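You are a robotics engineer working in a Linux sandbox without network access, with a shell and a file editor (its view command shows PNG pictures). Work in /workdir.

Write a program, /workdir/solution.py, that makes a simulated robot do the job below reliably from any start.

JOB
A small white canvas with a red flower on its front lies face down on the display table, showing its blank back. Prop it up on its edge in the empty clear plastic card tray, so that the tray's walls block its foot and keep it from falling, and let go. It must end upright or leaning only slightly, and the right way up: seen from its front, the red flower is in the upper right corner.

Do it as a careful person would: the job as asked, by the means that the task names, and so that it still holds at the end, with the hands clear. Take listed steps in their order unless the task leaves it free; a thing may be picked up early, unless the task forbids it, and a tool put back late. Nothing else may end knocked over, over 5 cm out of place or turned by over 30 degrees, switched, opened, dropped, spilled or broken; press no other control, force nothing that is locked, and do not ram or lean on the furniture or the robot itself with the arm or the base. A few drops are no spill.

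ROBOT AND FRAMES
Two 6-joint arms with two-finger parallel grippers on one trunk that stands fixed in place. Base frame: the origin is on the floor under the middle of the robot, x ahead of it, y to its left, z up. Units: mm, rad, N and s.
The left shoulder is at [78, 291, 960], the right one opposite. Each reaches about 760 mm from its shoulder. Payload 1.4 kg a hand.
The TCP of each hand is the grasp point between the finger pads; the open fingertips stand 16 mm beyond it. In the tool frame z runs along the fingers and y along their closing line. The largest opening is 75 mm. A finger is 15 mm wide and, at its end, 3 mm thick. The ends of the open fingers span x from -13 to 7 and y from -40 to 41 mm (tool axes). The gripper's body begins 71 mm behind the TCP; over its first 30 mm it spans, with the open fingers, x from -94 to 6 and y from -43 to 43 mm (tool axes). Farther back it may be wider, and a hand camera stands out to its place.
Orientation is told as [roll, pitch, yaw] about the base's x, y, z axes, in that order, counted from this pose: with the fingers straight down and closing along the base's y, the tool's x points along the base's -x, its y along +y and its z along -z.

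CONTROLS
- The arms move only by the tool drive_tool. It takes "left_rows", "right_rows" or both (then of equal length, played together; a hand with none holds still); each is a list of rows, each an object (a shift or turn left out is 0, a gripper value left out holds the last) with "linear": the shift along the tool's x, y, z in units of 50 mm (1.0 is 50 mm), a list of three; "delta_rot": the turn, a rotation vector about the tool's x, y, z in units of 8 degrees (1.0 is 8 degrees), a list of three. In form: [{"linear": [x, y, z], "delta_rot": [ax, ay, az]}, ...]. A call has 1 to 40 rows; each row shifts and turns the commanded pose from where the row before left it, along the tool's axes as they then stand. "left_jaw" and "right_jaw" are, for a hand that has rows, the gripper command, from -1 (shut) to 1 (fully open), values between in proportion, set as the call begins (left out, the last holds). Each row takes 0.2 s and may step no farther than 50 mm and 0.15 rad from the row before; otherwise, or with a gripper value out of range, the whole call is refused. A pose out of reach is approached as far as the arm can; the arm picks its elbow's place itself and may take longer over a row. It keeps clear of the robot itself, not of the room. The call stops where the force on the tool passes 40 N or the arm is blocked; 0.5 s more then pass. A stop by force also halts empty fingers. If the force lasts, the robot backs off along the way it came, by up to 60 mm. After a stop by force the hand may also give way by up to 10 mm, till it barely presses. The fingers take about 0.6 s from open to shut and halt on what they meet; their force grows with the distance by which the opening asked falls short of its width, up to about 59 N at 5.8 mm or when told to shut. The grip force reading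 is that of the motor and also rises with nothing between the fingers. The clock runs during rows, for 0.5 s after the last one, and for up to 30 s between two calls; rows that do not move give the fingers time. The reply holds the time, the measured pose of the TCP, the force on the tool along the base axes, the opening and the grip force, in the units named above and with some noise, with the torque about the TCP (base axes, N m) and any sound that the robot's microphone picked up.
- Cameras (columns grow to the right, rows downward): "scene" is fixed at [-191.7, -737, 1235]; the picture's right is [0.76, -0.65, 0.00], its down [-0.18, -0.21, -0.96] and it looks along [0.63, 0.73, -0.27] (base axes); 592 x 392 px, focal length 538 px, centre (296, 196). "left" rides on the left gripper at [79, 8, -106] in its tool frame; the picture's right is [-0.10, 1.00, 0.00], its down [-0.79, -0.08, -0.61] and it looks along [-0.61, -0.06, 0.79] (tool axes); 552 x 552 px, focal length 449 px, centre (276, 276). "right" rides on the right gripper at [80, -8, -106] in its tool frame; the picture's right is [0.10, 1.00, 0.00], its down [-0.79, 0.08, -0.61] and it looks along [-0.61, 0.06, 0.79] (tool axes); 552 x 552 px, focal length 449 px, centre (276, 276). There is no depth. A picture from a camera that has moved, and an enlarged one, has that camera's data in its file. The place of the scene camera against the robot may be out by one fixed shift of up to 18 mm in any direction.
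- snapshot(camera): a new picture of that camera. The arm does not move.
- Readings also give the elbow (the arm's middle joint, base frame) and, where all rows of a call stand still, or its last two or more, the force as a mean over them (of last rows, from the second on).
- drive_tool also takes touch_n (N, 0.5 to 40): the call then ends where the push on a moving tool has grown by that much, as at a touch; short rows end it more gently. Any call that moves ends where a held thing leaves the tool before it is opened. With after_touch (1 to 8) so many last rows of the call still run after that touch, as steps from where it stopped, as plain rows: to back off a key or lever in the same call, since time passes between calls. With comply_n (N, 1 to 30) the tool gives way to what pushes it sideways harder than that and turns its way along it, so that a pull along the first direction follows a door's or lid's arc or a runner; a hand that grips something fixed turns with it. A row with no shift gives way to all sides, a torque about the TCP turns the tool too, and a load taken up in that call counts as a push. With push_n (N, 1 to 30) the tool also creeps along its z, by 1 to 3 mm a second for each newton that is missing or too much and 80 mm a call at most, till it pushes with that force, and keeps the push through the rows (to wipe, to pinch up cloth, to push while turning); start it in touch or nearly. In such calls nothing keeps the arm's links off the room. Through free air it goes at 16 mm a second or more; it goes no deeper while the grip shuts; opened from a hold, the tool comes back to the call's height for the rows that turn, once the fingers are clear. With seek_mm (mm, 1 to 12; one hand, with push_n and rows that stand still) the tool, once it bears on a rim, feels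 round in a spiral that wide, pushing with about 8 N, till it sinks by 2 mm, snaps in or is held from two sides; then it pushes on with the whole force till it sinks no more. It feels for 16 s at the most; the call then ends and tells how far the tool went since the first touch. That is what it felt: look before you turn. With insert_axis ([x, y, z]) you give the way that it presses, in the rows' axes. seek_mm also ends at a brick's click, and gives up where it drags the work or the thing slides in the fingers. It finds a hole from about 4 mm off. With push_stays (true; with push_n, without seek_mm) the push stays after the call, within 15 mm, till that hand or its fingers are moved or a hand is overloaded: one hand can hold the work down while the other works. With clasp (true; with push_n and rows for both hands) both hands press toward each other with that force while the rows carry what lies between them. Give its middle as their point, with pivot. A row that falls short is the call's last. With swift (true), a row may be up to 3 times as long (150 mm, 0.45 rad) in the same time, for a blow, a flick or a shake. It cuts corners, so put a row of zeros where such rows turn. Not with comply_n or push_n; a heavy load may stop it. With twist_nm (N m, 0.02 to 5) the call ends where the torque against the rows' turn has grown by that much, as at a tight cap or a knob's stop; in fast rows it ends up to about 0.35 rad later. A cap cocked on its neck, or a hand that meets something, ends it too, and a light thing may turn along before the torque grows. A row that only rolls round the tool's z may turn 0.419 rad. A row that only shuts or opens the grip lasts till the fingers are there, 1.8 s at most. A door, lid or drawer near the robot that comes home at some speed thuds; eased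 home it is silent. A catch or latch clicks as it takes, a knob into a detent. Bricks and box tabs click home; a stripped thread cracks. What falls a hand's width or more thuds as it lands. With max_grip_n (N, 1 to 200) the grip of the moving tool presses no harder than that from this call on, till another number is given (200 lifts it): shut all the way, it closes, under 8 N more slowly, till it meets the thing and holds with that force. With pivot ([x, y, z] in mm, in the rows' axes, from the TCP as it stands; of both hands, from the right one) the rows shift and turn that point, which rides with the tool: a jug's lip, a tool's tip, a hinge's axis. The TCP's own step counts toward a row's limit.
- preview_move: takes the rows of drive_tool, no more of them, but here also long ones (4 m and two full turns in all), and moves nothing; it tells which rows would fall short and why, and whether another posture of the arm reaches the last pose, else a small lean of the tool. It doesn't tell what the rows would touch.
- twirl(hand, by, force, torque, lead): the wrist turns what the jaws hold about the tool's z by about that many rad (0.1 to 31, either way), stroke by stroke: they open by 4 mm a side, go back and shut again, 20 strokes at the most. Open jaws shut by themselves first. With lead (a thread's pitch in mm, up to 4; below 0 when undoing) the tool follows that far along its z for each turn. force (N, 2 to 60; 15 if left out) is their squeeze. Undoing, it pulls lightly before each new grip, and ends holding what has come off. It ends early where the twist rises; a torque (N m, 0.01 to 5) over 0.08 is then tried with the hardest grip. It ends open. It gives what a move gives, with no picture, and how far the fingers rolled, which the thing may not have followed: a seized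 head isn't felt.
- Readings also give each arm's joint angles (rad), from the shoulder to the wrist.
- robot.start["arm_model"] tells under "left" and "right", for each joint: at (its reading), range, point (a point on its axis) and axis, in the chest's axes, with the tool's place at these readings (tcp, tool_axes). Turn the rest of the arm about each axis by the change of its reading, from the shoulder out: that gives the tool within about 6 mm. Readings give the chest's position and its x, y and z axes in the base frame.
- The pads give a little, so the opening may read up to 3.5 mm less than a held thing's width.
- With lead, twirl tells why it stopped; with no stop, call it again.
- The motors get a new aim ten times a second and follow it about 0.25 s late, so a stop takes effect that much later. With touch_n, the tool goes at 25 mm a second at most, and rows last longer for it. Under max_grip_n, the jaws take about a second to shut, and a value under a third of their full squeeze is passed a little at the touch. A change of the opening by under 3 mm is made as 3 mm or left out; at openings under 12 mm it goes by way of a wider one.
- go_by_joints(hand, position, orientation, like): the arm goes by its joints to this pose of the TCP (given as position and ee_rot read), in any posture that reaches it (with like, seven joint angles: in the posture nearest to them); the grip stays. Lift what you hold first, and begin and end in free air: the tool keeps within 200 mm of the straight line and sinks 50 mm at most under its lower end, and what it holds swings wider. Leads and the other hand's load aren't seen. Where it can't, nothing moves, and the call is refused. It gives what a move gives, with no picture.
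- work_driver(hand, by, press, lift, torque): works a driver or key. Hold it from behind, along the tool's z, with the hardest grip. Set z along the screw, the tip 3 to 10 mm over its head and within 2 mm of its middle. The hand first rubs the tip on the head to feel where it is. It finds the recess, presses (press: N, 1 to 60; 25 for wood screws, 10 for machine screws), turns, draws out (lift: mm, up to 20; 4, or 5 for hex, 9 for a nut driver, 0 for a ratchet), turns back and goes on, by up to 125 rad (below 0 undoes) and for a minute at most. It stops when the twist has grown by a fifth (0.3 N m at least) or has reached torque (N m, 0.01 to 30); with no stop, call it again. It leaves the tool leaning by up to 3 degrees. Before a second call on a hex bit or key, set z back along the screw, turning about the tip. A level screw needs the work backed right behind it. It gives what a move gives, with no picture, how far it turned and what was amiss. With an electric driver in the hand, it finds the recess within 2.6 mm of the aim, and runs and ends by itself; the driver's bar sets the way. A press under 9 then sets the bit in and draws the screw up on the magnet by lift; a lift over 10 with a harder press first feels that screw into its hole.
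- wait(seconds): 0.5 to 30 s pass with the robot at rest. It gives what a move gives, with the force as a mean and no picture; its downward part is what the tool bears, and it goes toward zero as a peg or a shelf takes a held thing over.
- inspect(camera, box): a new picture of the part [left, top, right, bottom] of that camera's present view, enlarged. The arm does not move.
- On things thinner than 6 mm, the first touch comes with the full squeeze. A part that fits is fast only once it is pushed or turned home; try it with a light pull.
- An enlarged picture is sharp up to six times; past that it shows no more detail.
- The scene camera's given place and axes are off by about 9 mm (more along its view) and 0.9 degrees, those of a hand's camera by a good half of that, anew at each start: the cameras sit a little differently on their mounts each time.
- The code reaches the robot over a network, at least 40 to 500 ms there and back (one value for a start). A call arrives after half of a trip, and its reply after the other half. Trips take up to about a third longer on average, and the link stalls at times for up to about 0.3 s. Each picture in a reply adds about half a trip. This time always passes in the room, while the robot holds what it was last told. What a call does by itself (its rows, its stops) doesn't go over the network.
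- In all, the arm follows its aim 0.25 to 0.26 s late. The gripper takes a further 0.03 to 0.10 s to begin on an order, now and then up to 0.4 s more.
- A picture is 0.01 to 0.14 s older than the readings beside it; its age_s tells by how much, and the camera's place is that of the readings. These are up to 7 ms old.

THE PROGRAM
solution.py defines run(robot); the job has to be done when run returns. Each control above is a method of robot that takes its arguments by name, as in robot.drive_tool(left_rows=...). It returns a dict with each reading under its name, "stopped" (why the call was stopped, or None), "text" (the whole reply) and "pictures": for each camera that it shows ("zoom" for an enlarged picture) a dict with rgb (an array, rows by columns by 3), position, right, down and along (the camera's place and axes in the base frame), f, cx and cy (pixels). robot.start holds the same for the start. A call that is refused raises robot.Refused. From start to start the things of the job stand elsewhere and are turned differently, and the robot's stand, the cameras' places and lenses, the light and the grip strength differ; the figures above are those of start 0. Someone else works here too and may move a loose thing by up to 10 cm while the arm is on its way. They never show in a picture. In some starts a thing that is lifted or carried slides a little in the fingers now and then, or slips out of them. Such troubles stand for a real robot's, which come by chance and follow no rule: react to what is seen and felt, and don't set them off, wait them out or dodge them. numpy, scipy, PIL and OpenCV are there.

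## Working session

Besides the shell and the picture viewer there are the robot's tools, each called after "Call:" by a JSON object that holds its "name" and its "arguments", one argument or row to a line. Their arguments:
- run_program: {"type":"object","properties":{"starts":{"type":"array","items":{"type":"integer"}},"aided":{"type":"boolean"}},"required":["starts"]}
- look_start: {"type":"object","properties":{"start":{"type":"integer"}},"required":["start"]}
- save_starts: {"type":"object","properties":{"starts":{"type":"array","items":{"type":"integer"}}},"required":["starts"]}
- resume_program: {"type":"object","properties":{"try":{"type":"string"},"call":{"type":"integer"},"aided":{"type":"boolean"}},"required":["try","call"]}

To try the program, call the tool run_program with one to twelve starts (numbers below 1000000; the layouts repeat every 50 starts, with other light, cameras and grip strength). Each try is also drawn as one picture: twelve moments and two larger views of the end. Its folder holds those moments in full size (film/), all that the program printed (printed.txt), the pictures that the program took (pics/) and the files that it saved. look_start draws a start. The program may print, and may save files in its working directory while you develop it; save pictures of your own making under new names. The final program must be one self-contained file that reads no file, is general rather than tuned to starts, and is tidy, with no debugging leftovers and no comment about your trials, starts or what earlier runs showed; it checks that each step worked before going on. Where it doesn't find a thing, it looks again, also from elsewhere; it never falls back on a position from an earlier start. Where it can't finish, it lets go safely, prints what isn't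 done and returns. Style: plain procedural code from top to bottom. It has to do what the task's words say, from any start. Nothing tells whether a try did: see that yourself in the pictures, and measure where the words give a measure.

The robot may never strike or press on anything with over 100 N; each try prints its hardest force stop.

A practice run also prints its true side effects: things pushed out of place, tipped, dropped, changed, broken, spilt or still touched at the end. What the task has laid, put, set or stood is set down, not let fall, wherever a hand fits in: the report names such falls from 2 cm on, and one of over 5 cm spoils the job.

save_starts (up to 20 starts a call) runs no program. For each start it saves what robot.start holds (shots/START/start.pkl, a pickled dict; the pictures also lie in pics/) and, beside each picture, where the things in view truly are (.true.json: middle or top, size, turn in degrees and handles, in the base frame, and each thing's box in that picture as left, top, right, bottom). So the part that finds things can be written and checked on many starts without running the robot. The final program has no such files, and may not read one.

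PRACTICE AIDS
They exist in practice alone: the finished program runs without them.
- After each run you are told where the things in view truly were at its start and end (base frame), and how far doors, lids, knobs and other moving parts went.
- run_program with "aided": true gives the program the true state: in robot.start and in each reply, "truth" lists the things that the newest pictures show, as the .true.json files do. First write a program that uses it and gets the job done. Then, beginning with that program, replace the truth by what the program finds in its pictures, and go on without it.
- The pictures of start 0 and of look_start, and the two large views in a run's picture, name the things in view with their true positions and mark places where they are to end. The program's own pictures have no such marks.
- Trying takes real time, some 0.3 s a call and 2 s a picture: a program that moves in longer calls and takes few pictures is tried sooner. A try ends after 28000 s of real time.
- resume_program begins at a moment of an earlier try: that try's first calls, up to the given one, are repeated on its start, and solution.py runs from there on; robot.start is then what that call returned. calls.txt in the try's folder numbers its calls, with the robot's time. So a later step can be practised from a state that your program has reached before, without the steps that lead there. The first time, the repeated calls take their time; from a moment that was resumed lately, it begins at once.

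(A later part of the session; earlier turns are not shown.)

```bash
cd /workdir/dev; cat parts/c_vision.py
```

```text
# Pictures

def camera_pose(picture):
    return pose(np.array([picture['right'], picture['down'], picture['along']]).T, picture['position'])


def view_of(arm, picture):
    return SimpleNamespace(rgb=np.asarray(picture['rgb']), pose=hand(arm) @ arm.camera, f=picture['f'],
                           centre=np.array([picture['cx'], picture['cy']]))


def look(arm):
    return view_of(arm, arm.robot.snapshot(camera=arm.name)['pictures'][arm.name])


def look_closely(arm, target, radius):
    """An enlarged picture of what lies within a radius of a point."""
    whole = view_of(arm, arm.lens)
    size = len(whole.rgb)
    half = min(whole.f * radius / np.linalg.norm(target - at(whole.pose)), size / 2)
    middle = np.clip(project(whole, target), half, size - half)
    box = np.round(np.r_[middle - half, middle + half]).astype(int).tolist()
    return view_of(arm, arm.robot.inspect(camera=arm.name, box=box)['pictures']['zoom'])


def viewpoint(arm, target, distance, heading, down, off_axis):
    """The tool pose from which its camera sees a target some degrees off its axis, clear of the fingers."""
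    ray = pointing(heading, down)[:, 2]
    R = pointing(heading, down + np.degrees(np.arccos(arm.camera[2, 2])) - off_axis)
    return pose(R, target - distance * ray - R @ at(arm.camera))


def project(view, points):
    local = (points - at(view.pose)) @ rot(view.pose)
    return view.centre + view.f * local[..., :2] / np.maximum(local[..., 2:], 1.0)


def sample(view, image, points):
    pixels = (project(view, points) - 0.5).reshape(len(points), -1, 2).astype(np.float32)
    values = cv2.remap(image, pixels, None, cv2.INTER_LINEAR, borderMode=cv2.BORDER_CONSTANT, borderValue=[np.nan] * 4)
    return values.reshape(points.shape[:-1] + image.shape[2:])


def channels(view, where, blur):
    """Log brightness, greenness and warmth, blurred by so many mm at the given point."""
    r, g, b = np.log(view.rgb.astype(np.float32) + 10).transpose(2, 0, 1)
    pixels = blur * view.f / np.linalg.norm(where - at(view.pose))
    return cv2.GaussianBlur(np.dstack([(r + g + b) / 3, g - 0.75 * r - 0.25 * b, r - b]), (0, 0), max(0.6, pixels))


def outline(view, corners):
    return cv2.convexHull(project(view, corners).astype(np.int32))


def hides(view, corners, point):
    return cv2.pointPolygonTest(outline(view, corners), project(view, point).tolist(), False) > 0


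def without(view, image, corners):
    """The image with a body blanked out, so that its edges are not taken for another thing's."""
    hidden = cv2.fillConvexPoly(np.zeros(image.shape[:2], np.uint8), outline(view, corners), 1)
    image = image.copy()
    image[hidden > 0] = np.nan
    return image


def edge_pieces(boxes, length):
    """The edges of boxes cut into pieces: middle, half of the piece, and the two faces' normals."""
    pieces = []
    for (low, high), k in itertools.product(np.array(boxes, float), range(3)):
        i, j = (k + 1) % 3, (k + 2) % 3
        count = round((high[k] - low[k]) / length)
        axes = np.eye(3)
        for side_i, side_j, n in itertools.product((-1, 1), (-1, 1), range(count)):
            where = np.zeros(3)
            where[[i, j, k]] = (side_i + 1) / 2, (side_j + 1) / 2, (n + 0.5) / count
            pieces.append([low + where * (high - low), axes[k] * (high[k] - low[k]) / count / 2,
                           side_i * axes[i], side_j * axes[j]])
    return np.array(pieces)


CANVAS = edge_pieces(CANVAS_BOXES, 16)
TRAY = np.array([piece for piece in edge_pieces(TRAY_BOXES, 20) if piece[0, 2] != 2])


def seen_pieces(view, model, T, inner):
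    """The model's outline in a view, with or without its inner edges, and the way across each piece."""
    middle, half, first, second = (model @ rot(T).T).transpose(1, 0, 2)
    middle = middle + at(T)
    ray = unit(middle - at(view.pose))
    facing = ((first * ray).sum(1) < 0).astype(int) + ((second * ray).sum(1) < 0)
    across = np.cross(half, ray)
    keep = (facing >= 1 if inner else facing == 1) & (np.linalg.norm(across, axis=1) > 2)
    across = unit(across) * np.sign((across * (first + second)).sum(1))[:, None]
    return middle[keep], half[keep], across[keep]


def search(view, model, feature, poses, reach, gap, count):
    """Slide poses over the table; give those whose outlines have most of the feature inside and least outside."""
    steps = np.arange(-reach, reach + 1, 5.0)
    shifts = np.stack(np.meshgrid(steps, steps, [0.0]), -1).reshape(-1, 3)
    scores = []
    for T in poses:
        middle, _, across = seen_pieces(view, model, T, False)
        points = shifts[:, None] + middle
        contrast = sample(view, feature, points - gap * across) - sample(view, feature, points + gap * across)
        scores.append(np.nan_to_num(np.clip(contrast, -1, 1)).mean(1))
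    scores, found = np.array(scores), []
    for _ in range(count):
        k, i = np.unravel_index(scores.argmax(), scores.shape)
        found.append(moved(poses[k], shifts[i]))
        alike = [apart(T, poses[k])[1] < 20 for T in poses]
        scores[np.ix_(alike, np.linalg.norm(shifts - shifts[i], axis=1) < 15)] = -1
    return found


def edge_strength(view, image, model, T, reach):
    """How much of an edge the picture shows at each offset across each piece of the model."""
    middle, half, across = seen_pieces(view, model, T, model is CANVAS)
    count = round(reach / PROFILE_STEP) + 1
    offsets = np.arange(-count, count + 1) * PROFILE_STEP
    points = (middle[:, None, None] + offsets[:, None, None] * across[:, None, None]
              + np.linspace(-0.9, 0.9, 24)[:, None] * half[:, None, None])
    profile = sample(view, image, points).mean(2)
    slope = np.nan_to_num(profile[:, :-2] - profile[:, 2:])
    if model is CANVAS:
        strength = np.linalg.norm(slope, axis=2) / 0.06
    else:
        energy = np.minimum((slope[..., 0] / 0.01) ** 2, 40) + np.clip(slope[..., 1] / 0.003, 0, 3) ** 2
        strength = np.sqrt(gaussian_filter1d(energy, 1 / PROFILE_STEP, axis=1, mode='nearest')) / 4
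    return middle, across, offsets[1:-1], strength


def stepped(T, step):
    return pose(turn(np.radians(step[3:])) @ rot(T), at(T) + step[:3])


def leeway_axes(guess, leeway):
    """A leeway, told in mm and then degrees (along the guess, across it, up), as six steps in the base's axes."""
    return np.kron(np.eye(2), about(Z, heading_of(rot(guess)[:, 0]))) * leeway


def refine(view, image, model, guess, leeway, start=None):
    """Fit the model's edges to the picture's within a leeway of a guess; from a start, if one is known more closely."""
    axes = leeway_axes(guess, leeway)
    T, prior = guess if start is None else start, inverse(axes @ axes.T)
    for spread in (4, 4, 2.5, 1.5, 1, 0.7, 0.7)[0 if start is None else 2:]:
        middle, across, offsets, strength = edge_strength(view, image, model, T, 3 * spread + 3)
        before, after = np.roll(strength, 1, 1), np.roll(strength, -1, 1)
        peaks = (strength >= before) * (strength > after) * np.minimum(strength, 1) ** 2
        peaks[:, [0, -1]] = 0
        curve = np.minimum(before - 2 * strength + after, -1e-6)
        places = offsets + PROFILE_STEP * np.clip(0.5 * (before - after) / curve, -0.5, 0.5)
        J = np.hstack([across, np.radians(np.cross(middle - at(T), across))])
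        drift = np.r_[at(T) - at(guess), np.degrees(turn_of(rot(T) @ rot(guess).T))]
        step = np.zeros(6)
        for _ in range(6):
            near = peaks * np.exp(-0.5 * ((places - (J @ step)[:, None]) / spread) ** 2)
            total = near.sum(1)
            weight = total / (total + 0.15) / spread ** 2
            aim = (near * places).sum(1) / (total + 1e-9)
            step = np.linalg.solve((J.T * weight) @ J + prior, J.T @ (weight * aim) - prior @ drift)
        T = stepped(T, step)
    _, _, offsets, strength = edge_strength(view, image, model, T, 8)
    on_edge = np.abs(offsets) < 0.8
    energy = strength ** 2 + 0.003
    contrast = energy[:, on_edge].mean(1) / np.quantile(energy, 0.6, axis=1)
    clearness = np.log(0.3 + 0.7 * contrast).clip(max=2)[strength[:, on_edge].any(1)]
    return T, clearness.sum() / max(len(clearness), 0.6 * len(strength)) - 0.01 * drift @ prior @ drift


def best_fit(view, model, guesses, leeway, hidden=None):
    """The best fit from several guesses and its score: near 0 for none, 2 for clear edges all round."""
    image = channels(view, at(guesses[0]), 0.3)
    if hidden is not None:
        image = without(view, image, hidden)
    return max((refine(view, image, model, guess, leeway) for guess in guesses), key=lambda fit: fit[1])


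def fit_canvas(view, guess, leeway, hidden=None):
    """The best fit of the canvas near one guess, picked from many poses within the leeway, and its score."""
    image = channels(view, at(guess), 0.3)
    if hidden is not None:
        image = without(view, image, hidden)
    middle, across, offsets, strength = edge_strength(view, image, CANVAS, guess, 3 * max(leeway))
    reward = gaussian_filter1d(np.minimum(strength, 1), 1 / PROFILE_STEP, axis=1)
    reward -= gaussian_filter1d(reward, 6 / PROFILE_STEP, axis=1)
    draws = np.random.default_rng(0).normal(size=(60000, 6)) * np.linspace(0.2, 1.2, 60000)[:, None]
    steps = draws @ leeway_axes(guess, leeway).T
    shifts = steps @ np.hstack([across, np.radians(np.cross(middle - at(guess), across))]).T
    index = np.clip((shifts - offsets[0]) / PROFILE_STEP + 0.5, 0, len(offsets) - 1).astype(int)
    totals = reward[np.arange(len(reward)), index].sum(1)
    fits = []
    for _ in range(20):
        best = totals.argmax()
        fits.append(refine(view, image, CANVAS, guess, leeway, stepped(guess, steps[best])))
        totals[np.abs(shifts - shifts[best]).max(1) < 4] = -np.inf
    return max(fits, key=lambda fit: fit[1])


def find_canvas(view, around, reach, lying):
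    """The best fit of a canvas that lies, or stands, within reach of a point, and its score."""
    image = channels(view, around, 2.8)
    pale = (image[..., 0] + 0.5 * image[..., 2]) / 0.25
    poses = [at_rest(pose(about(Z, angle) @ about(X, -90 * lying), around)) for angle in range(-88, 90, 8)]
    guesses = search(view, CANVAS, pale, poses, reach, 7, 6)
    if lying:
        guesses += [guess @ pose(about(Y, 90)) for guess in guesses]
    return best_fit(view, CANVAS, guesses, [50, 50, 25, 4, 4, 30])


def tray_guesses(view, around, reach, hidden):
    fine, wide = channels(view, around, 1.6), channels(view, around, 4)
    busy = cv2.blur(np.abs(fine - wide) @ np.float32([1 / 0.12, 1 / 0.03, 1 / 0.04]), (5, 5))
    tint = np.where(busy < 1, fine[..., 1] / 0.015, np.float32(np.nan))
    poses = [pose(about(Z, angle), [*around[:2], TABLE]) for angle in range(0, 360, 8)]
    return search(view, TRAY, without(view, tint, hidden), poses, reach, 4, 8)


def find_table_edge(view, canvas, guess, reach, swing):
    """The table's front edge, a mild step in smooth cloth, as a pose with x pointing onto the table."""
    depths, along = np.arange(-reach - 10, reach + 10, 0.5), np.arange(-240, 240, 3.0)
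    image = without(view, channels(view, at(canvas), 0.6), at(canvas, CANVAS_HULL))
    beside = guess @ pose(position=at(inverse(guess) @ canvas) * Y)
    best, most = None, 0.12
    for angle in np.arange(-swing, swing + 0.1, 0.5):
        line = beside @ pose(about(Z, angle))
        rows = sample(view, image, at(line, depths[:, None, None] * X + along[:, None] * Y))
        jump = np.nan_to_num(rows[:-6] - rows[6:]).reshape(len(depths) - 6, -1, 16, 3)
        size = np.linalg.norm(np.clip(jump / [0.06, 0.03, 0.03], -2, 2).mean(2), axis=2)
        size = np.minimum(size, 1) + 0.2 * size
        mild = np.abs(jump[..., 0]).mean(2) < 0.5
        scores = gaussian_filter1d(((size - gaussian_filter1d(size, 24, axis=0)) * mild).mean(1), 2)
        if scores.max() > most:
            best, most = line @ pose(position=depths[scores.argmax() + 3] * X), scores.max()
    return best


def by_flower(view, canvas):
    """The canvas's pose as the red flower shows it; None if the face toward the camera has no flower."""
    if rot(canvas)[:, 1] @ (at(view.pose) - at(canvas)) < 0:
        canvas = canvas @ pose(about(Z, 180))
    x, z = np.meshgrid(np.arange(-50, 51, 2.0), np.arange(-56, 57, 2.0))
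    points = np.dstack([x, np.full(x.shape, HALF[1]), z])
    colours = sample(view, channels(view, at(canvas), 1.0), at(canvas, points))
    colours -= np.nanmedian(colours, axis=(0, 1))
    red = (colours[..., 1] < -0.3) & (colours[..., 2] > 0.4)
    if red.mean() < 0.04:
        return None
    angle = np.degrees(np.arctan2(x[red].mean(), z[red].mean())) - FLOWER_ANGLE
    return canvas @ pose(about(Y, 90 * round(angle / 90)))


def alike(canvas, model):
    """Of the four poses in which the canvas has the same outline, the one nearest to a given one."""
    poses = [canvas] + [canvas @ pose(about(axis, 180)) for axis in (X, Y, Z)]
    return min(poses, key=lambda T: apart(T, model)[1])
```

```bash
cd /workdir/dev; sed -n 1,420p parts/d_job.py
```

```text
# Finding things

def match(arm, view, seen, known):
    """Correct the arm's pose, and its view's, so that a thing seen comes to lie where it is known to be."""
    correct(arm, known @ inverse(seen) @ hand(arm))
    view.pose = hand(arm) @ arm.camera


def level(arm, view, canvas):
    """Take a resting canvas as the measure of what is level and where the table is."""
    rest = at_rest(canvas)
    drift = at(rest @ inverse(canvas) @ hand(arm)) - at(hand(arm))
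    rest = moved(rest, -drift * [1, 1, 0])
    match(arm, view, canvas, rest)
    return rest


def find_again(view, canvas, reach):
    """A resting canvas, looked for around where it was."""
    fits = find_canvas(view, at(canvas), reach, lies(canvas)), fit_canvas(view, canvas, [18, 18, 10, 3, 3, 5])
    seen, score = max(fits, key=lambda fit: fit[1])
    if score < 1.3:
        raise Setback('the canvas was not where it had been seen')
    return alike(seen, canvas)


def find_tray(arm, view, around, reach, canvas, known, within):
    """The tray's pose, if it shows clearly, or at least shows near where it is known to be."""
    leeway, hidden = [30, 30, 3, 1, 1, 30], at(canvas, CANVAS_HULL)
    guesses = tray_guesses(view, around, reach, hidden) + ([] if known is None else [known])
    rough, _ = best_fit(view, TRAY, guesses, leeway, hidden)
    tray, score = best_fit(look_closely(arm, at(rough) + 35 * Z, 125), TRAY, [rough] + guesses, leeway, hidden)
    if score < 0.9 or hides(view, hidden, at(tray) + 45 * Z):
        if known is None:
            return None
        guesses = [guess for guess in [tray] + guesses if close(guess, known, within, 12)]
        tray, score = best_fit(look_closely(arm, at(known) + 35 * Z, 125), TRAY, guesses, leeway, hidden)
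        if score < 0.5 or not close(tray, known, within, 12):
            return None
    return pose(about(Z, heading_of(rot(tray)[:, 0])), at(tray))


def park(arm):
    arm.tilt, arm.offset = np.eye(3), np.zeros(3)
    go(arm, pose(pointing(0, 70), [380, 350 if arm.name == 'left' else -350, 1000]), pace=40)


def look_over(arm, scene, target):
    """Whether the arm's camera shows the canvas, the table's edge and the tray; if so, they go into the scene."""
    view = look(arm)
    canvas, score = find_canvas(view, target, 220, True)
    if score < 1.6:
        canvas, score = find_canvas(view, target, 220, False)
        if score < 1.4:
            return False
    canvas = level(arm, view, canvas)
    if scene.edge is None:
        edge = find_table_edge(view, canvas, pose(position=[at(canvas)[0] - 90, 0, TABLE]), 110, 15)
    else:
        edge = find_table_edge(view, canvas, scene.edge, 50, 8)
    tray = find_tray(arm, view, target - 30 * Y, 190, canvas, scene.tray, 45)
    if edge is None or tray is None:
        return False
    shown = by_flower(view, canvas)
    away = -Z if lies(canvas) else at(canvas) - at(view.pose)
    front = rot(canvas)[:, 1] * np.sign(rot(canvas)[:, 1] @ away)
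    top = rot(canvas)[:, 2] * np.sign(rot(canvas)[:, 2] @ (scene.top if lies(canvas) else Z))
    scene.canvas = pose(np.array([np.cross(front, top), front, top]).T, at(canvas)) if shown is None else at_rest(shown)
    scene.edge, scene.tray = edge, tray
    return True


def survey(left, right, scene):
    """Look over the table from one place after another."""
    park(left)
    for arm, heading, x, y in ((right, 30, 630, -35), (right, 20, 700, -70), (left, -30, 680, -30),
                               (right, 5, 640, -180), (left, -10, 640, 100)):
        target = np.array([x, y, TABLE])
        options = [viewpoint(arm, target, distance, heading, down, 15) for distance in (450, 490) for down in (50, 45, 40)]
        go(arm, easiest(arm, options, lambda goal: [goal], 3), pace=40)
        found = look_over(arm, scene, target)
        park(arm)
        if found:
            return
    raise Setback('the canvas and the tray were not found')


def inset(thing, edge):
    """How far a pose lies in from the table's edge."""
    return at(inverse(edge) @ thing)[0]


def near_side(scene):
    """The sign of the canvas's own x on the side that is toward the robot."""
    along = rot(scene.canvas)[:, 0] @ rot(scene.edge)[:, 0]
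    if abs(along) < (0.7 if lies(scene.canvas) else 0) or (not lies(scene.canvas) and scene.canvas[2, 2] < 0.7):
        raise Setback('the canvas is turned so that it cannot be set upright')
    return -np.sign(along)


# Drawing the canvas over the table's edge

def look_from_near(arm, scene):
    for _ in range(3):
        target = at(scene.canvas)
        options = [viewpoint(arm, target, distance, heading, down, 12)
                   for heading in (-10, -20, -30) for down in (30, 22) for distance in (270, 320)]
        go(arm, easiest(arm, options, lambda goal: [goal]))
        view = look(arm)
        scene.canvas = level(arm, view, find_again(view, scene.canvas, 120))
        if np.linalg.norm(at(scene.canvas) - target) < 35:
            break
    edge = find_table_edge(view, scene.canvas, scene.edge, 45, 7)
    if edge is None:
        raise Setback("the table's edge was not seen")
    scene.edge = edge


def drag(arm, scene, distance):
    """Press a fingertip on the canvas and draw it toward the robot. Rolled on its side, the hand reaches farther."""
    inward = rot(scene.edge)[:, 0]

    def touching(option):
        place, dip, swing = option
        R = pointing(heading_of(inward) + swing, dip) @ about(Z, -102)
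        return pose(R, at(scene.canvas) + rot(scene.edge) @ [*place, HALF[1] - 5] - R @ FINGERTIP)

    options = itertools.product(((20, 0), (10, 20), (-10, 20), (-25, 25), (-33, 33)), (60, 56, 53), (-12, -20))
    start = touching(easiest(arm, options, lambda option: [moved(touching(option), 20 * Z)], 3))
    end = moved(start, -min(distance, inset(start @ pose(position=FINGERTIP), scene.edge) - 28) * inward)
    open_to(arm, 0, max_grip_n=10)
    go(arm, moved(start, 60 * Z - 40 * inward))
    go(arm, moved(start, 20 * Z))
    go(arm, start, pace=8, free=False)
    go(arm, start, pace=8, free=False, push=-4 * Z)
    go(arm, end, pace=5, free=False, push=-4 * Z - 3 * inward)
    go(arm, moved(end, 25 * Z), moved(end, 60 * Z - 30 * inward), pace=12, free=False)
    open_to(arm, 75)


def draw_over_edge(arm, scene):
    for _ in range(8):
        look_from_near(arm, scene)
        missing = inset(scene.canvas, scene.edge) - OVER_EDGE
        if missing < 5:
            return
        drag(arm, scene, missing + 8)
        scene.canvas = moved(scene.canvas, -min(missing, 40) * rot(scene.edge)[:, 0])
    raise Setback("the canvas did not come over the table's edge")


# Watching from the side

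def start_watching(arm, scene):
    """Post the camera to the left, where it sees the work between the open fingers, and take the scene as it shows it."""
    target = (at(standing_spot(scene)) + at(scene.tray)) / 2 + 50 * Z
    headings = sorted((-68, -62, -56, -50), key=lambda heading: abs(about(Z, heading)[:, 0] @ rot(scene.tray)[:, 0]))
    options = [viewpoint(arm, target, distance, heading, down, 9)
               for heading in headings for down in (24, 20) for distance in (530, 490)]
    go(arm, moved(hand(arm), max(0, 930 - at(hand(arm))[2]) * Z), easiest(arm, options, lambda goal: [goal]))
    view = look(arm)
    canvas = find_again(view, scene.canvas, 120)
    zoom = look_closely(arm, at(canvas), 110)
    canvas = level(arm, zoom, best_fit(zoom, CANVAS, [canvas], [20, 20, 20, 4, 4, 4])[0])
    if not close(canvas, scene.canvas, 45, 10):
        raise Setback('the canvas was not where it had been seen')
    view.pose = zoom.pose
    scene.canvas, scene.edge = canvas, canvas @ inverse(scene.canvas) @ scene.edge
    tray = find_tray(arm, view, at(scene.tray), 130, canvas, scene.tray, 45)
    if tray is not None:
        scene.tray = tray


def see_resting(watcher, canvas):
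    """The canvas where it is believed to rest, and the picture of it."""
    view = look_closely(watcher, at(canvas), 120)
    seen, score = fit_canvas(view, canvas, [8, 8, 4, 4, 3, 5])
    if score < 1.3:
        raise Setback('the canvas was not where it had been seen')
    return seen, view


def held(arm):
    return hand(arm) @ arm.grip


def carry(arm, *goals, **manner):
    go(arm, *[goal @ inverse(arm.grip) for goal in goals], **manner)
    if arm.width < 15:
        raise Setback('the canvas slipped out of the fingers')


def see_held(arm, watcher, surely=True):
    """See the held canvas. It can slide only along the pads; the rest of the difference corrects the arm's pose."""
    view = look_closely(watcher, at(held(arm)), 130)
    hidden = at(hand(arm), HAND_HULL)
    canvas, score = fit_canvas(view, held(arm), [5, 4, 9, 2, 5, 2.5], hidden)
    if score < 1.6 or not surely:
        wider = fit_canvas(view, held(arm), [12, 10, 14, 4, 9, 5], hidden)
        canvas, score = wider if wider[1] > score else (canvas, score)
    if score < 1.3:
        raise Setback('the canvas was not seen in the hand')
    seen = inverse(hand(arm)) @ canvas
    arm.grip = pose(turn(Y * turn_of(rot(seen) @ rot(arm.grip).T)) @ rot(arm.grip), at(seen) * [1, 0, 1])
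    correct(arm, canvas @ inverse(arm.grip))
    return view


def hold_at(arm, watcher, goal, within):
    for _ in range(4):
        settle(arm, goal @ inverse(arm.grip), pace=15, within=max(2.5, within / 2))
        see_held(arm, watcher)
        if close(held(arm), goal, within, 2.5):
            break


# Standing the canvas up

def corner_grip(side, dip, depth, drop):
    """The canvas's pose in a hand that holds it by its faces, near an upper corner."""
    return inverse(pose(pointing(90 + 90 * side, dip), [side * (HALF[0] - depth), 0, HALF[2] - drop]))


def backed(tool, distance):
    return tool @ pose(position=-distance * Z)


def shut_on_canvas(arm, grip):
    open_to(arm, 0, max_grip_n=35)
    drive(arm, [{}] * 2)
    if not 18 < arm.width < 29:
        raise Setback('the fingers did not get the canvas')
    arm.grip = grip


def standing_spot(scene):
    """Where the canvas is to stand on the table: where it is, but well in from the edge."""
    if not lies(scene.canvas):
        return scene.canvas
    heading = heading_of(rot(scene.canvas)[:, 0])
    shift = (50 - inset(scene.canvas, scene.edge)) * rot(scene.edge)[:, 0] + 6 * rot(scene.canvas)[:, 2]
    return at_rest(pose(about(Z, heading), at(scene.canvas) + shift))


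def take_bearings(arm, watcher, scene, outlook):
    """Look at the canvas with both cameras, so that the arm's pose comes to agree with the watcher's."""
    go(arm, moved(outlook, 70 * Z), outlook, pace=30)
    view = look(arm)
    seen = find_again(view, scene.canvas, 60)
    if not close(seen, scene.canvas, 50, 12) or not close(see_resting(watcher, scene.canvas)[0], scene.canvas, 8, 4):
        raise Setback('the canvas was not where it had been seen')
    match(arm, view, seen, scene.canvas)


def pick_up(arm, watcher, scene):
    """Take the lying canvas by its faces where it juts out."""
    canvas, edge, inward = scene.canvas, scene.edge, rot(scene.edge)[:, 0]

    def grasp(dip):
        tool = canvas @ inverse(corner_grip(scene.side, dip, 15, 35))
        return moved(tool, (-4 - inset(tool @ pose(position=16 * Z), edge)) * inward)

    def poses(dip):
        standing = scene.spot @ inverse(canvas) @ grasp(dip)
        return [grasp(dip), backed(grasp(dip), 50), standing, moved(standing, 30 * Z)]

    tool = grasp(easiest(arm, sorted(range(-30, 36, 5), key=lambda dip: abs(dip - 12)), poses))
    take_bearings(arm, watcher, scene, moved(tool @ pose(position=[50, 0, -80]), 75 * Z))
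    go(arm, moved(backed(tool, 60), 30 * Z), backed(tool, 55), pace=20)
    open_to(arm, 60)
    settle(arm, backed(tool, 20), pace=12, within=3.5)
    open_to(arm, 37)
    go(arm, tool, pace=8, free=False)
    shut_on_canvas(arm, inverse(tool) @ canvas)


def set_down(arm, watcher, goal):
    """Lower the held canvas till it rests at a pose."""
    for press in (4, 9):
        carry(arm, moved(goal, -press * Z), pace=8, free=False)
        see_held(arm, watcher)
        gap = height(held(arm)) - height(goal)
        if gap < 2.5:
            return
    if gap > 8:
        raise Setback('the canvas did not come down')


def stand_up(arm, watcher, scene):
    """Roll the lying canvas onto its lower edge. If the flower then shows it upside down, lay it back."""
    lying, spot = held(arm), scene.spot
    path = [at_height(pose(rot(between(lying, spot, share)), at(between(lying, spot, share ** 0.5))), clearance)
            for share, clearance in ((0.01, 14), (0.12, 24), (0.3, 32), (0.5, 32), (0.75, 32), (1, 32))]
    carry(arm, *path, pace=15)
    arm.tilt = np.eye(3)
    shown = by_flower(see_held(arm, watcher, surely=False), held(arm))
    if shown is not None and shown[2, 2] < 0.7:
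        scene.top = -rot(lying)[:, 2]
        carry(arm, *path[::-1], pace=15)
        carry(arm, lying, pace=8, free=False)
        release(arm, 0)
        raise Setback('the canvas came up the wrong way round')
    hold_at(arm, watcher, at_height(spot, 12), 6)
    set_down(arm, watcher, spot)
    scene.canvas = at_rest(held(arm))


def reach_round(arm, watcher, scene, grip):
    """Bring the open fingers round a canvas that stands free."""
    tool = scene.canvas @ inverse(grip)
    outlooks = [viewpoint(arm, at(scene.canvas), distance, heading, down, 12)
                for heading in (30, 20) for down in (20, 12) for distance in (280, 320)]
    take_bearings(arm, watcher, scene, easiest(arm, outlooks, lambda goal: [goal]))
    go(arm, moved(backed(tool, 110), 30 * Z))
    settle(arm, backed(tool, 70), pace=15)
    go(arm, tool, pace=10, free=False)


def shift_grip(arm, scene, grip):
    """With the fingers loosely round the standing canvas, slide the hand to another grip."""
    holding, tool = hand(arm), scene.canvas @ inverse(grip)
    arm.grip = None
    open_to(arm, 52)
    settle(arm, *[between(holding, tool, share) for share in (0.25, 0.5, 0.75, 1)], pace=12, within=4)


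# Setting the canvas into the tray

def seat(tray, end, lean, yaw):
    R = rot(tray) @ about(Z, 180 * end + yaw) @ about(X, lean)
    return at_height(pose(R, at(tray) + HALF[2] * R[:, 2] + (abs(yaw) / 2 - 5) * rot(tray)[:, 1]), TRAY_FLOOR)


def tipped(goal, side, angle, shift, clearance):
    """A seated pose raised, tipped about its near lower corner and shifted away from the near wall."""
    corner = pose(position=HALF * [side, 0, -1])
    return at_height(goal @ corner @ pose(about(Y, side * angle), -side * shift * X) @ inverse(corner), clearance)


def raised(scene, canvas):
    return tipped(canvas, scene.side, TIP_ANGLE, 0, OVER_WALL)


def crossing(scene, goal):
    """Where the canvas comes over the tray's tall wall: near the table's edge, away from what stands behind."""
    back = scene.side * rot(goal)[:, 0]
    shift = np.clip(inset(goal, scene.edge) - 55, 0, 100) * max(0, -back @ rot(scene.edge)[:, 0])
    return tipped(goal, scene.side, TIP_ANGLE, -shift, OVER_WALL)


def placing_grips(scene):
    """Grips for the way into the tray: higher and steeper where the hand has to pass over the tray's neighbours."""
    if abs(rot(scene.tray)[:, 0] @ rot(scene.edge)[:, 0]) < 0.65:
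        return [corner_grip(scene.side, 30, 35, 18)]
    return [corner_grip(scene.side, dip, 35, 32) for dip in (25, 20, 30, 15, 35, 10, 40)]


def plan_placing(arm, scene, grips, starts=()):
    """Choose a seat in the tray, and one of the grips, with which the arm gets the canvas there."""
    options = sorted(itertools.product((0, 1), (0, -4, 4, -8, 8), (0, -4, 4, -8, 8), range(len(grips))),
                     key=lambda option: abs(option[1]) + abs(option[2]) + 0.5 * option[3])

    def poses(option):
        goal = seat(scene.tray, *option[:3])
        stages = [goal, tipped(goal, scene.side, TIP_ANGLE, 9, 72), crossing(scene, goal), *starts]
        return [stage @ inverse(grips[option[3]]) for stage in stages]

    option = easiest(arm, options, poses, 4)
    return seat(scene.tray, *option[:3]), grips[option[3]]


def in_tray(canvas, tray):
    """Whether both lower corners of the canvas are down between the tray's walls."""
    corners = at(inverse(tray) @ canvas, HALF * [[-1, 0, -1], [1, 0, -1]])
    return bool((np.abs(corners) < [75, 27, 52]).all())


def bring_over_tray(arm, watcher, scene):
    """Carry the canvas over the tray's tall wall, look at the tray once more, and give the seat in it."""
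    for _ in range(3):
        lifted = at_height(held(arm), OVER_WALL)
        goal, _ = plan_placing(arm, scene, [arm.grip])
        carry(arm, *[between(lifted, crossing(scene, goal), share) for share in np.linspace(0, 1, 5)], pace=20)
        see_held(arm, watcher)
        tray = find_tray(watcher, look(watcher), at(scene.tray), 130, held(arm), scene.tray, 20)
        if tray is None:
            break
        before, scene.tray = scene.tray, tray
        if close(tray, before, 20, 6):
            return tray @ inverse(before) @ goal
    raise Setback('the tray was not where it had been seen')


def set_into_tray(arm, watcher, scene):
    """Dip the near corner in, draw it against the near wall so that the far corner clears, and lower the canvas."""
    carry(arm, at_height(held(arm), 25), raised(scene, held(arm)), pace=15)
    see_held(arm, watcher)
    for _ in range(4):
        goal = bring_over_tray(arm, watcher, scene)
        hold_at(arm, watcher, crossing(scene, goal), 8)
        carry(arm, at_height(crossing(scene, goal), 76), pace=12)
        hold_at(arm, watcher, tipped(goal, scene.side, TIP_ANGLE, 9, 72), 4)
        stages = (TIP_ANGLE, 9, 47), (TIP_ANGLE, -8, 47), (0, -10, 44), (0, -8, 34)
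        carry(arm, *[tipped(goal, scene.side, *stage) for stage in stages], pace=6, free=False)
        see_held(arm, watcher)
        if in_tray(held(arm), scene.tray):
            goal = tipped(goal, scene.side, 0, -2, TRAY_FLOOR)
            carry(arm, at_height(goal, 14), pace=8, free=False)
            see_held(arm, watcher)
            set_down(arm, watcher, goal)
            scene.canvas = at_height(at_rest(held(arm)), TRAY_FLOOR)
            release(arm, 1)
            return
    raise Setback('the canvas did not go into the tray')


def release(arm, rise):
    """Open the fingers a little and draw the hand back, rising as it goes or not."""
```

```bash
cd /workdir/dev; sed -n 420,900p parts/d_job.py
```

```text
    """Open the fingers a little and draw the hand back, rising as it goes or not."""
    holding = hand(arm)
    arm.grip = None
    open_to(arm, 42)
    go(arm, moved(backed(holding, 12), 12 * rise * Z), moved(backed(holding, 55), 35 * rise * Z), pace=10, free=False)
    go(arm, moved(backed(holding, 100), 50 * Z))


def is_done(scene):
    return scene.canvas[2, 2] > 0.94 and in_tray(scene.canvas, scene.tray) and height(scene.canvas) < 12


def check_result(watcher, scene):
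    scene.canvas, view = see_resting(watcher, scene.canvas)
    shown = by_flower(view, scene.canvas)
    scene.canvas = scene.canvas if shown is None else shown
    tray = find_tray(watcher, look(watcher), at(scene.tray), 130, scene.canvas, scene.tray, 20)
    scene.tray = scene.tray if tray is None else tray
    if not is_done(scene):
        raise Setback('the canvas was not seen upright in the tray')


# The job

def do_job(left, right, scene):
    survey(left, right, scene)
    if is_done(scene):
        return
    scene.side = near_side(scene)
    if lies(scene.canvas):
        draw_over_edge(left, scene)
    start_watching(left, scene)
    scene.spot = standing_spot(scene)
    _, grip = plan_placing(right, scene, placing_grips(scene), [scene.spot, raised(scene, scene.spot)])
    if lies(scene.canvas):
        pick_up(right, left, scene)
        stand_up(right, left, scene)
        shift_grip(right, scene, grip)
    else:
        reach_round(right, left, scene, grip)
    shut_on_canvas(right, inverse(hand(right)) @ scene.canvas)
    set_into_tray(right, left, scene)
    check_result(left, scene)


def put_back(arm, scene):
    """Stand a held canvas back on the table."""
    if arm.grip is not None and arm.width > 18:
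        canvas = held(arm)
        clearance = 30 if close(canvas, scene.spot, 45, 180) else OVER_WALL
        carry(arm, *[at_height(between(canvas, scene.spot, share), clearance) for share in np.linspace(0, 1, 5)], pace=15)
        carry(arm, moved(scene.spot, -8 * Z), pace=8, free=False)


def let_go(arm, scene):
    """Free the hand and take it away from the table."""
    try:
        put_back(arm, scene)
        if arm.grip is not None or at(hand(arm))[2] < 930:
            release(arm, not lies(scene.canvas) or abs(hand(arm)[2, 1]) < 0.7)
    except Setback as setback:
        print(f'Setback while letting go: {setback}.')
    arm.grip = None
    open_to(arm, 75)
    park(arm)


def run(robot):
    left, right = make_arm(robot, 'left'), make_arm(robot, 'right')
    scene = SimpleNamespace(top=Y, edge=None, tray=None)
    for _ in range(5):
        try:
            do_job(left, right, scene)
            print('Done: the canvas stands upright in the tray.')
            return
        except Setback as setback:
            print(f'Setback: {setback}.')
        let_go(right, scene)
        let_go(left, scene)
    print('Not done: the canvas does not stand upright in the tray.')
```

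```bash
cd /workdir/dev; grep -n "def pull" -A 48 parts_v3/d_job.py; grep -n FINGERTIP parts_v3/*; cat x4.py x5.py dr.py tr.sh summ.py show.py; cat cross3.py
```

```text
117:def pull(arm, scene, distance):
118-    """Hook the shut fingers over the canvas's far edge and draw it toward the robot."""
119-    canvas, inward, leftward = scene.canvas, rot(scene.edge)[:, 0], rot(scene.edge)[:, 1]
120-    start = at(canvas) + 12 * leftward
121-    local, way = (start - at(canvas)) @ rot(canvas), inward @ rot(canvas)
122-    far = start + inward * np.min((HALF - local * np.sign(way)) / (np.abs(way) + 1e-9)) + HALF[1] * Z
123-
124-    def strokes(option):
125-        dip, swing = option
126-        R = pointing(heading_of(inward) + swing, dip)
127-        depth = min(13, 20 * np.tan(np.radians(dip)))
128-        hooked = pose(R, far + depth / np.sin(np.radians(dip)) * R[:, 2] - R @ FINGERTIP)
129-        return [moved(hooked, 5 * inward), moved(hooked, 5 * inward + 35 * Z), moved(hooked, -distance * inward)]
130-
131-    option = easiest(arm, itertools.product((35, 30, 25, 20), (0, -10, -20)), strokes, 3)
132-    behind, above, drawn = strokes(option)
133-    open_to(arm, 0, max_grip_n=10)
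134-    go(arm, moved(above, 25 * Z - 50 * inward))
135-    settle(arm, above)
136-    go(arm, behind, pace=10, free=False)
137-    go(arm, drawn, pace=6, free=False)
138-    go(arm, moved(drawn, 6 * inward + 12 * Z), moved(drawn, 60 * Z), pace=12)
139-    open_to(arm, 75)
140-
141-
142-def draw_over_edge(arm, scene):
143-    look_from_near(arm, scene)
144-    extra = 5.0
145-    for _ in range(7):
146-        missing = inset(scene.canvas, scene.edge) - OVER_EDGE
147-        if missing < 5:
148-            return
149-        pull(arm, scene, missing + extra)
150-        scene.canvas = moved(scene.canvas, -missing * rot(scene.edge)[:, 0])
151-        look_from_near(arm, scene)
152-        left_over = inset(scene.canvas, scene.edge) - OVER_EDGE
153-        if left_over < missing + 3:
154-            extra = min(extra + 0.7 * left_over, 10)
155-    raise Setback("the canvas did not come over the table's edge")
156-
157-
158-# Watching from the side
159-
160-def start_watching(arm, scene):
161-    """Post the camera to the left, where it sees the work between the open fingers, and take the scene as it shows it."""
162-    target = (at(standing_spot(scene)) + at(scene.tray)) / 2 + 50 * Z
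163-    headings = sorted((-68, -62, -56, -50), key=lambda heading: abs(about(Z, heading)[:, 0] @ rot(scene.tray)[:, 0]))
164-    options = [viewpoint(arm, target, distance, heading, down, 9)
165-               for heading in headings for down in (24, 20) for distance in (530, 490)]
parts_v3/a_geometry.py:34:FINGERTIP = np.array([7.0, 0.0, 16.0])
parts_v3/d_job.py:128:        hooked = pose(R, far + depth / np.sin(np.radians(dip)) * R[:, 2] - R @ FINGERTIP)

SOFT=np.array([10,10,10,54,54,54])/1e6
def _run(robot):
    left = make_arm(robot, 'left')
    scene=SimpleNamespace(canvas=at_rest(pose(about(X,-90),[643,31,752])),edge=pose(position=[600,0,TABLE]))
    look_from_near(left,scene)
    shift=at(scene.canvas)-_TR['C']['centre']
    open_to(left,0,max_grip_n=10)
    def here(): return np.array(_TR['C']['centre'])+shift
    def load(F,p):
        _,axes,points=forward(left,left.q)
        return SOFT*(np.cross(axes,p-points)@F)
    for roll,dip,head,k in ((-90,35,-10,4),(-90,42,-10,4),(-90,50,-10,4),(-105,50,-15,4),(-90,42,-10,2),(-90,50,-10,2.5),(90,45,-30,4),(-60,45,-10,4)):
        try:
            if _TR['C']['centre'][0]<700:
                R=pointing(-10,35); T=pose(R,here()+[-70,0,2]-R@FINGERTIP)
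                go(left,moved(T,60*Z),T); go(left,moved(T,(16+720-_TR['C']['centre'][0])*X),pace=6,free=False); go(left,moved(hand(left),60*Z-20*X))
            R=pointing(head,dip)@about(Z,roll); c=_TR['C']['centre']
            top=here()+[-32,0,12.5]
            T=pose(R,top-R@[0,0,16])
            go(left,moved(T,50*Z-20*X)); go(left,moved(T,15*Z))
            keep=left.sag.copy()
            go(left,moved(T,-5*Z),pace=8,free=False)
            left.sag=keep+load(-k*Z,top)
            drive(left,rows_to(left,left.aim+left.sag-keep,10)+[{}])
            h0=at(hand(left),[0,0,16]); c1=_TR['C']['centre']
            left.sag=keep+load(-k*Z-0.8*k*X,top)
            go(left,moved(hand(left),-30*X),pace=5,free=False); r=robot.wait(seconds=0.5)
            h1=at(hand(left),[0,0,16]); c2=_TR['C']['centre']
            drive(left,rows_to(left,left.aim-left.sag+keep,10)+[{}]); left.sag=keep
            go(left,moved(hand(left),35*Z),free=False)
            print(roll,dip,k,'h0',h0-top,'h1',h1-top,'F',r['left_wrist_force'],c[:2],c1[:2],c2[:2],_TR['C']['centre'][:2],_TR['C']['yaw'])
        except Setback as e: print(roll,dip,e)

def _run(robot):
    left, right = make_arm(robot, 'left'), make_arm(robot, 'right')
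    scene = SimpleNamespace(top=Y, edge=None, tray=None)
    survey(left,right,scene); draw_over_edge(left,scene)
import sys,glob,re
for d in sorted(glob.glob(f'/workdir/runs/{sys.argv[1]}_start*')):
    t=open(d+'/trace.txt').read().split('\n'); print(d.split('start')[1])
    for i,l in enumerate(t):
        if '> drag' in l:
            g=[x for x in t[i:i+12] if ' go l' in x][:6]
            if len(g)<6: print('   ',t[i+1][12:]); continue
            P=[[float(v) for v in re.findall(r'\[([^\]]*)\]',x)[0].split()] for x in g]; E=[[float(v) for v in re.findall(r'\[([^\]]*)\]',x)[1].split()] for x in g]
            C=[re.search(r'C=\[(\d+)',x)[1] for x in g]
            print('   ',re.sub(' +','',t[i+1].split('chose')[-1]),'stroke %.0f'%(P[3][0]-P[4][0]),'hand %.0f'%(P[3][0]+E[3][0]-P[4][0]-E[4][0]),'z',[e[2] for e in E[2:5]],'C',' '.join(C[1:]))
#!/bin/bash
# tr.sh RUN_START [from call] [to call] : compact trace
awk -v a=${2:-0} -v b=${3:-9999} '$1>=a && $1<=b' /workdir/runs/${1%_*}_start${1#*_}/trace.txt | sed -e 's/  */ /g; s/\[ /[/g; s/\.0 t/ t/g; s/ spare / s/; s/deg//; s/ moved [0-9.\/]*//; s/tcp in canvas //; s/, /,/g' | cut -c1-170
import sys,pickle,glob,re
from main import *
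for d in sorted(glob.glob(f'/workdir/runs/{sys.argv[1]}_start*'),key=lambda s:int(s.split('start')[1])):
    t=open(d+'/trace.txt').read().split('\n'); L=pickle.load(open(d+'/log.pkl','rb'))
    hs=[]; prev=None; slides=[]
    for i,l in enumerate(t):
        m=re.search(r'held h \S+ tcp in canvas \[\s*(\S+)\s+(\S+)\s+(\S+?)\s*\] dip (\S+)',l)
        if 'jaw r 0 ' in l: prev=None
        if m:
            g=np.array([float(m[1]),float(m[3]),float(m[4])]); hs.append(float(re.search(r'score (\S+)',t[i-1])[1]))
            if prev is not None and np.abs(g-prev).max()>5.5: slides.append((int(l.split()[0]),(g-prev).round().tolist()))
            prev=g
    T=[round(float(e[4][1]),2) for e in L if e[0]=='fit' and e[2]=='T'][1::2]
    print(d.split('start')[1],'pulls',sum('> drag' in l for l in t),'over',sum('> bring_over' in l for l in t),'heldmin',min(hs or [0]),'tray',T,'slides',slides)
    for l in t:
        if 'SETBACK' in l or 'EXC' in l or '!!' in l or '??' in l: print('    ',re.sub(' +',' ',l)[:260])
import sys,pickle,glob
from main import *
def overlay(e,L,plain=False):
    kind=e[0]
    view=e[3] if kind=='fit' else e[2]
    im=np.ascontiguousarray(view.rgb).copy()
    if im.mean()<120: im=np.clip(im*(120/im.mean()),0,255).astype(np.uint8)
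    def line(a,b,col):
        a,b=project(view,np.array([a,b])); cv2.line(im,tuple(((a-.5)*16).astype(int)),tuple(((b-.5)*16).astype(int)),col,1,cv2.LINE_AA,4)
    if not plain:
      if kind=='fit':
        m=CANVAS if e[2]=='C' else TRAY
        mid,half,_=seen_pieces(view,m,e[4][0],m is CANVAS)
        for a,b in zip(mid-.4*half,mid+.4*half): line(a,b,(255,0,0))
        if len(e)>7:
          for H,w in e[7]:
            if np.linalg.norm(at(H)-at(view.pose))<200: continue
            for s in (-1,1):
                P=at(H,[[7,s*w/2,-40],[7,s*w/2,16],[-8,s*w/2,16],[-55,s*w/2,-30]])
                for a,b in zip(P,P[1:]): line(a,b,(0,255,255) if s>0 else (255,255,0))
        if len(e)>8 and e[8] is not None: cv2.polylines(im,[cv2.convexHull(project(view,e[8]).astype(np.int32))],True,(0,255,255),1)
      else:
        for y in range(-260,260,20): line(at(e[3][0],[0,y,0]),at(e[3][0],[0,y+8,0]),(255,0,0))
    im=np.ascontiguousarray(im[::-1,::-1])
    cv2.putText(im,f"{e[1]} {e[2] if kind=='fit' else 'E'} {e[4][1] if kind=='fit' else e[3][1]:.2f}",(5,20),0,.6,(255,255,0),2)
    return im
if __name__=='__main__':
    ims=[]
    for a in sys.argv[1:]:
        if a.startswith('-'): continue
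        if '_' in a: L=pickle.load(open(f'/workdir/runs/{a.split("_")[0]}_start{a.split("_")[1]}/log.pkl','rb')); continue
        kind='edge' if a[0]=='e' else 'fit'; n=int(a.strip('eCTp'))
        es=[e for e in L if e[0]==kind and e[1]==n and (a[0] not in 'CT' or e[2]==a[0])]
        ims.append(overlay(es[-1],L,a.endswith('p')))
    k=3 if len(ims)!=4 else 2; k=min(k,len(ims))
    while len(ims)%k: ims.append(ims[0]*0)
    M=np.vstack([np.hstack(ims[i:i+k]) for i in range(0,len(ims),k)])
    if '-s' in sys.argv: M=cv2.resize(M,None,fx=.7,fy=.7,interpolation=cv2.INTER_AREA)
    cv2.imwrite('/tmp/a.png',M[...,::-1])
from cross2 import *
def seat2(tray,end,lean,yaw):
    R = rot(tray) @ about(Z, 180 * end + yaw) @ about(X, lean)
    s=min(abs(yaw)/2-5,-43.5*R[:,2]@rot(tray)[:,1])
    return at_height(pose(R, at(tray) + HALF[2] * R[:, 2] + s * rot(tray)[:, 1]), TRAY_FLOOR)
def up(G,T,share):
    return moved(T,share*(height(T)-height(G))*rot(G)[:,2]*[1,1,0])
for s in (11,5,28):
  c,t,yaw=LAY[s]; tray=pose(about(Z,yaw),t)
  spot=at_rest(pose(about(Z,180),[c[0]+7,c[1]+6,800]))
  res=[]
  for dip,depth,drop in itertools.product((30,35,40,45,50),(35,48),(24,)):
    g=corner_grip(1,dip,depth,drop); sp=min(solve(arm,S@inverse(g))[1] for S in (spot,tipped(spot,1,12,0,115)))
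    if sp<2: continue
    for lean,y in ((4,-8),(4,-12),(8,-4),(8,-8),(8,-12),(12,-4),(12,-8),(14,-6),(16,0),(16,-4),(14,-9),(12,-12)):
        G=seat2(tray,1,lean,y); slack=16-54*np.sin(np.radians(abs(y)))-43.5*np.tan(np.radians(lean))
        st_=[G,up(G,tipped(G,1,0,-10,40),.7),up(G,tipped(G,1,12,9,72),.7),up(G,tipped(G,1,12,0,115),.7)]
        ss=[max(-30,solve(arm,S@inverse(g))[1]) for S in st_]; gp=min(gap(S@inverse(g),c) for S in st_+[up(G,tipped(G,1,12,-8,47),.7)])
        if min(ss)>1 and gp>5: res.append((round(slack,1),dip,depth,lean,y,round(sp),np.round(ss).tolist(),round(gp)))
  print(s)
  for r in sorted(res,reverse=True)[:14]: print('  ',r)
```

```bash
cd /workdir; ls; ls -d */ | head -50; ls tries 2>/dev/null | tail -30; cat dev/h1.py dev/plan.py dev/lays.py
```

```text
dev
lay.py
pics
runs
shots
solution.py
start0
dev/
pics/
runs/
shots/
start0/
# held fits: residuals vs truth
import sys,pickle,glob
from main import *
np.set_printoptions(precision=0,suppress=True,linewidth=220)
for r in sys.argv[1:]:
  for d in sorted(glob.glob(f'/workdir/runs/{r}_start*'),key=lambda s:int(s.split('start')[1])):
    L=pickle.load(open(d+'/log.pkl','rb'))
    H=[e for e in L if e[0]=='fit' and e[2]=='C' and len(e)>8 and e[8] is not None]
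    if not H: continue
    E=np.array([at(e[4][0])-e[6]['C']['centre'] for e in H]); m=np.median(E,0)
    print(d.split('/')[-1],m,' '.join(f"{e[1]}:{e[4][1]:.2f}/{np.linalg.norm(x-m):.0f}" for e,x in zip(H,E)))
from main import *; import pickle,time; from lays import LAY
import main
np.set_printoptions(precision=0,suppress=True,linewidth=200)
st=pickle.load(open('/workdir/shots/1/start.pkl','rb'))
arm=make_arm(SimpleNamespace(start=st),'right'); left=make_arm(SimpleNamespace(start=st),'left')
seen=set(); E=main.easiest; last=[None]
def e2(a,o,p,w=5):
    r=E(a,o,p,w); last[0]=(r,min(solve(a,g)[1] for g in p(r))); return r
main.easiest=e2
for s,(c,t,yaw) in LAY.items():
    k=(tuple(t),yaw)
    if k in seen: continue
    seen.add(k)
    sc=SimpleNamespace(side=1,tray=pose(about(Z,yaw),t),edge=pose(position=[c[0]-42.5,0,TABLE]),canvas=at_rest(pose(about(Z,180),[c[0]+7,c[1]+12,800])))
    t0=time.time()
    try: w,g=plan_placing(arm,sc,placing_grips(sc),[sc.canvas,raised(sc,sc.canvas)]); o=f'{last[0][0]} sp{last[0][1]:.0f}'
    except Setback: o=None
    print(s,o,end='; ')
import json,numpy as np
LAY={}
for s in range(50):
    T={}
    for c in ['scene','left','right']:
        for t in json.load(open(f'/workdir/shots/{s}/pics/000_{c}.true.json'))['things']: T[t['name']]=t
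    t=T.get('right card tray') or T['right acrylic card tray']
    LAY[s]=(np.array(T['red flower canvas']['centre']),np.array((t.get('top') or t['centre'])[:2]+[740.]),t['yaw'])
```

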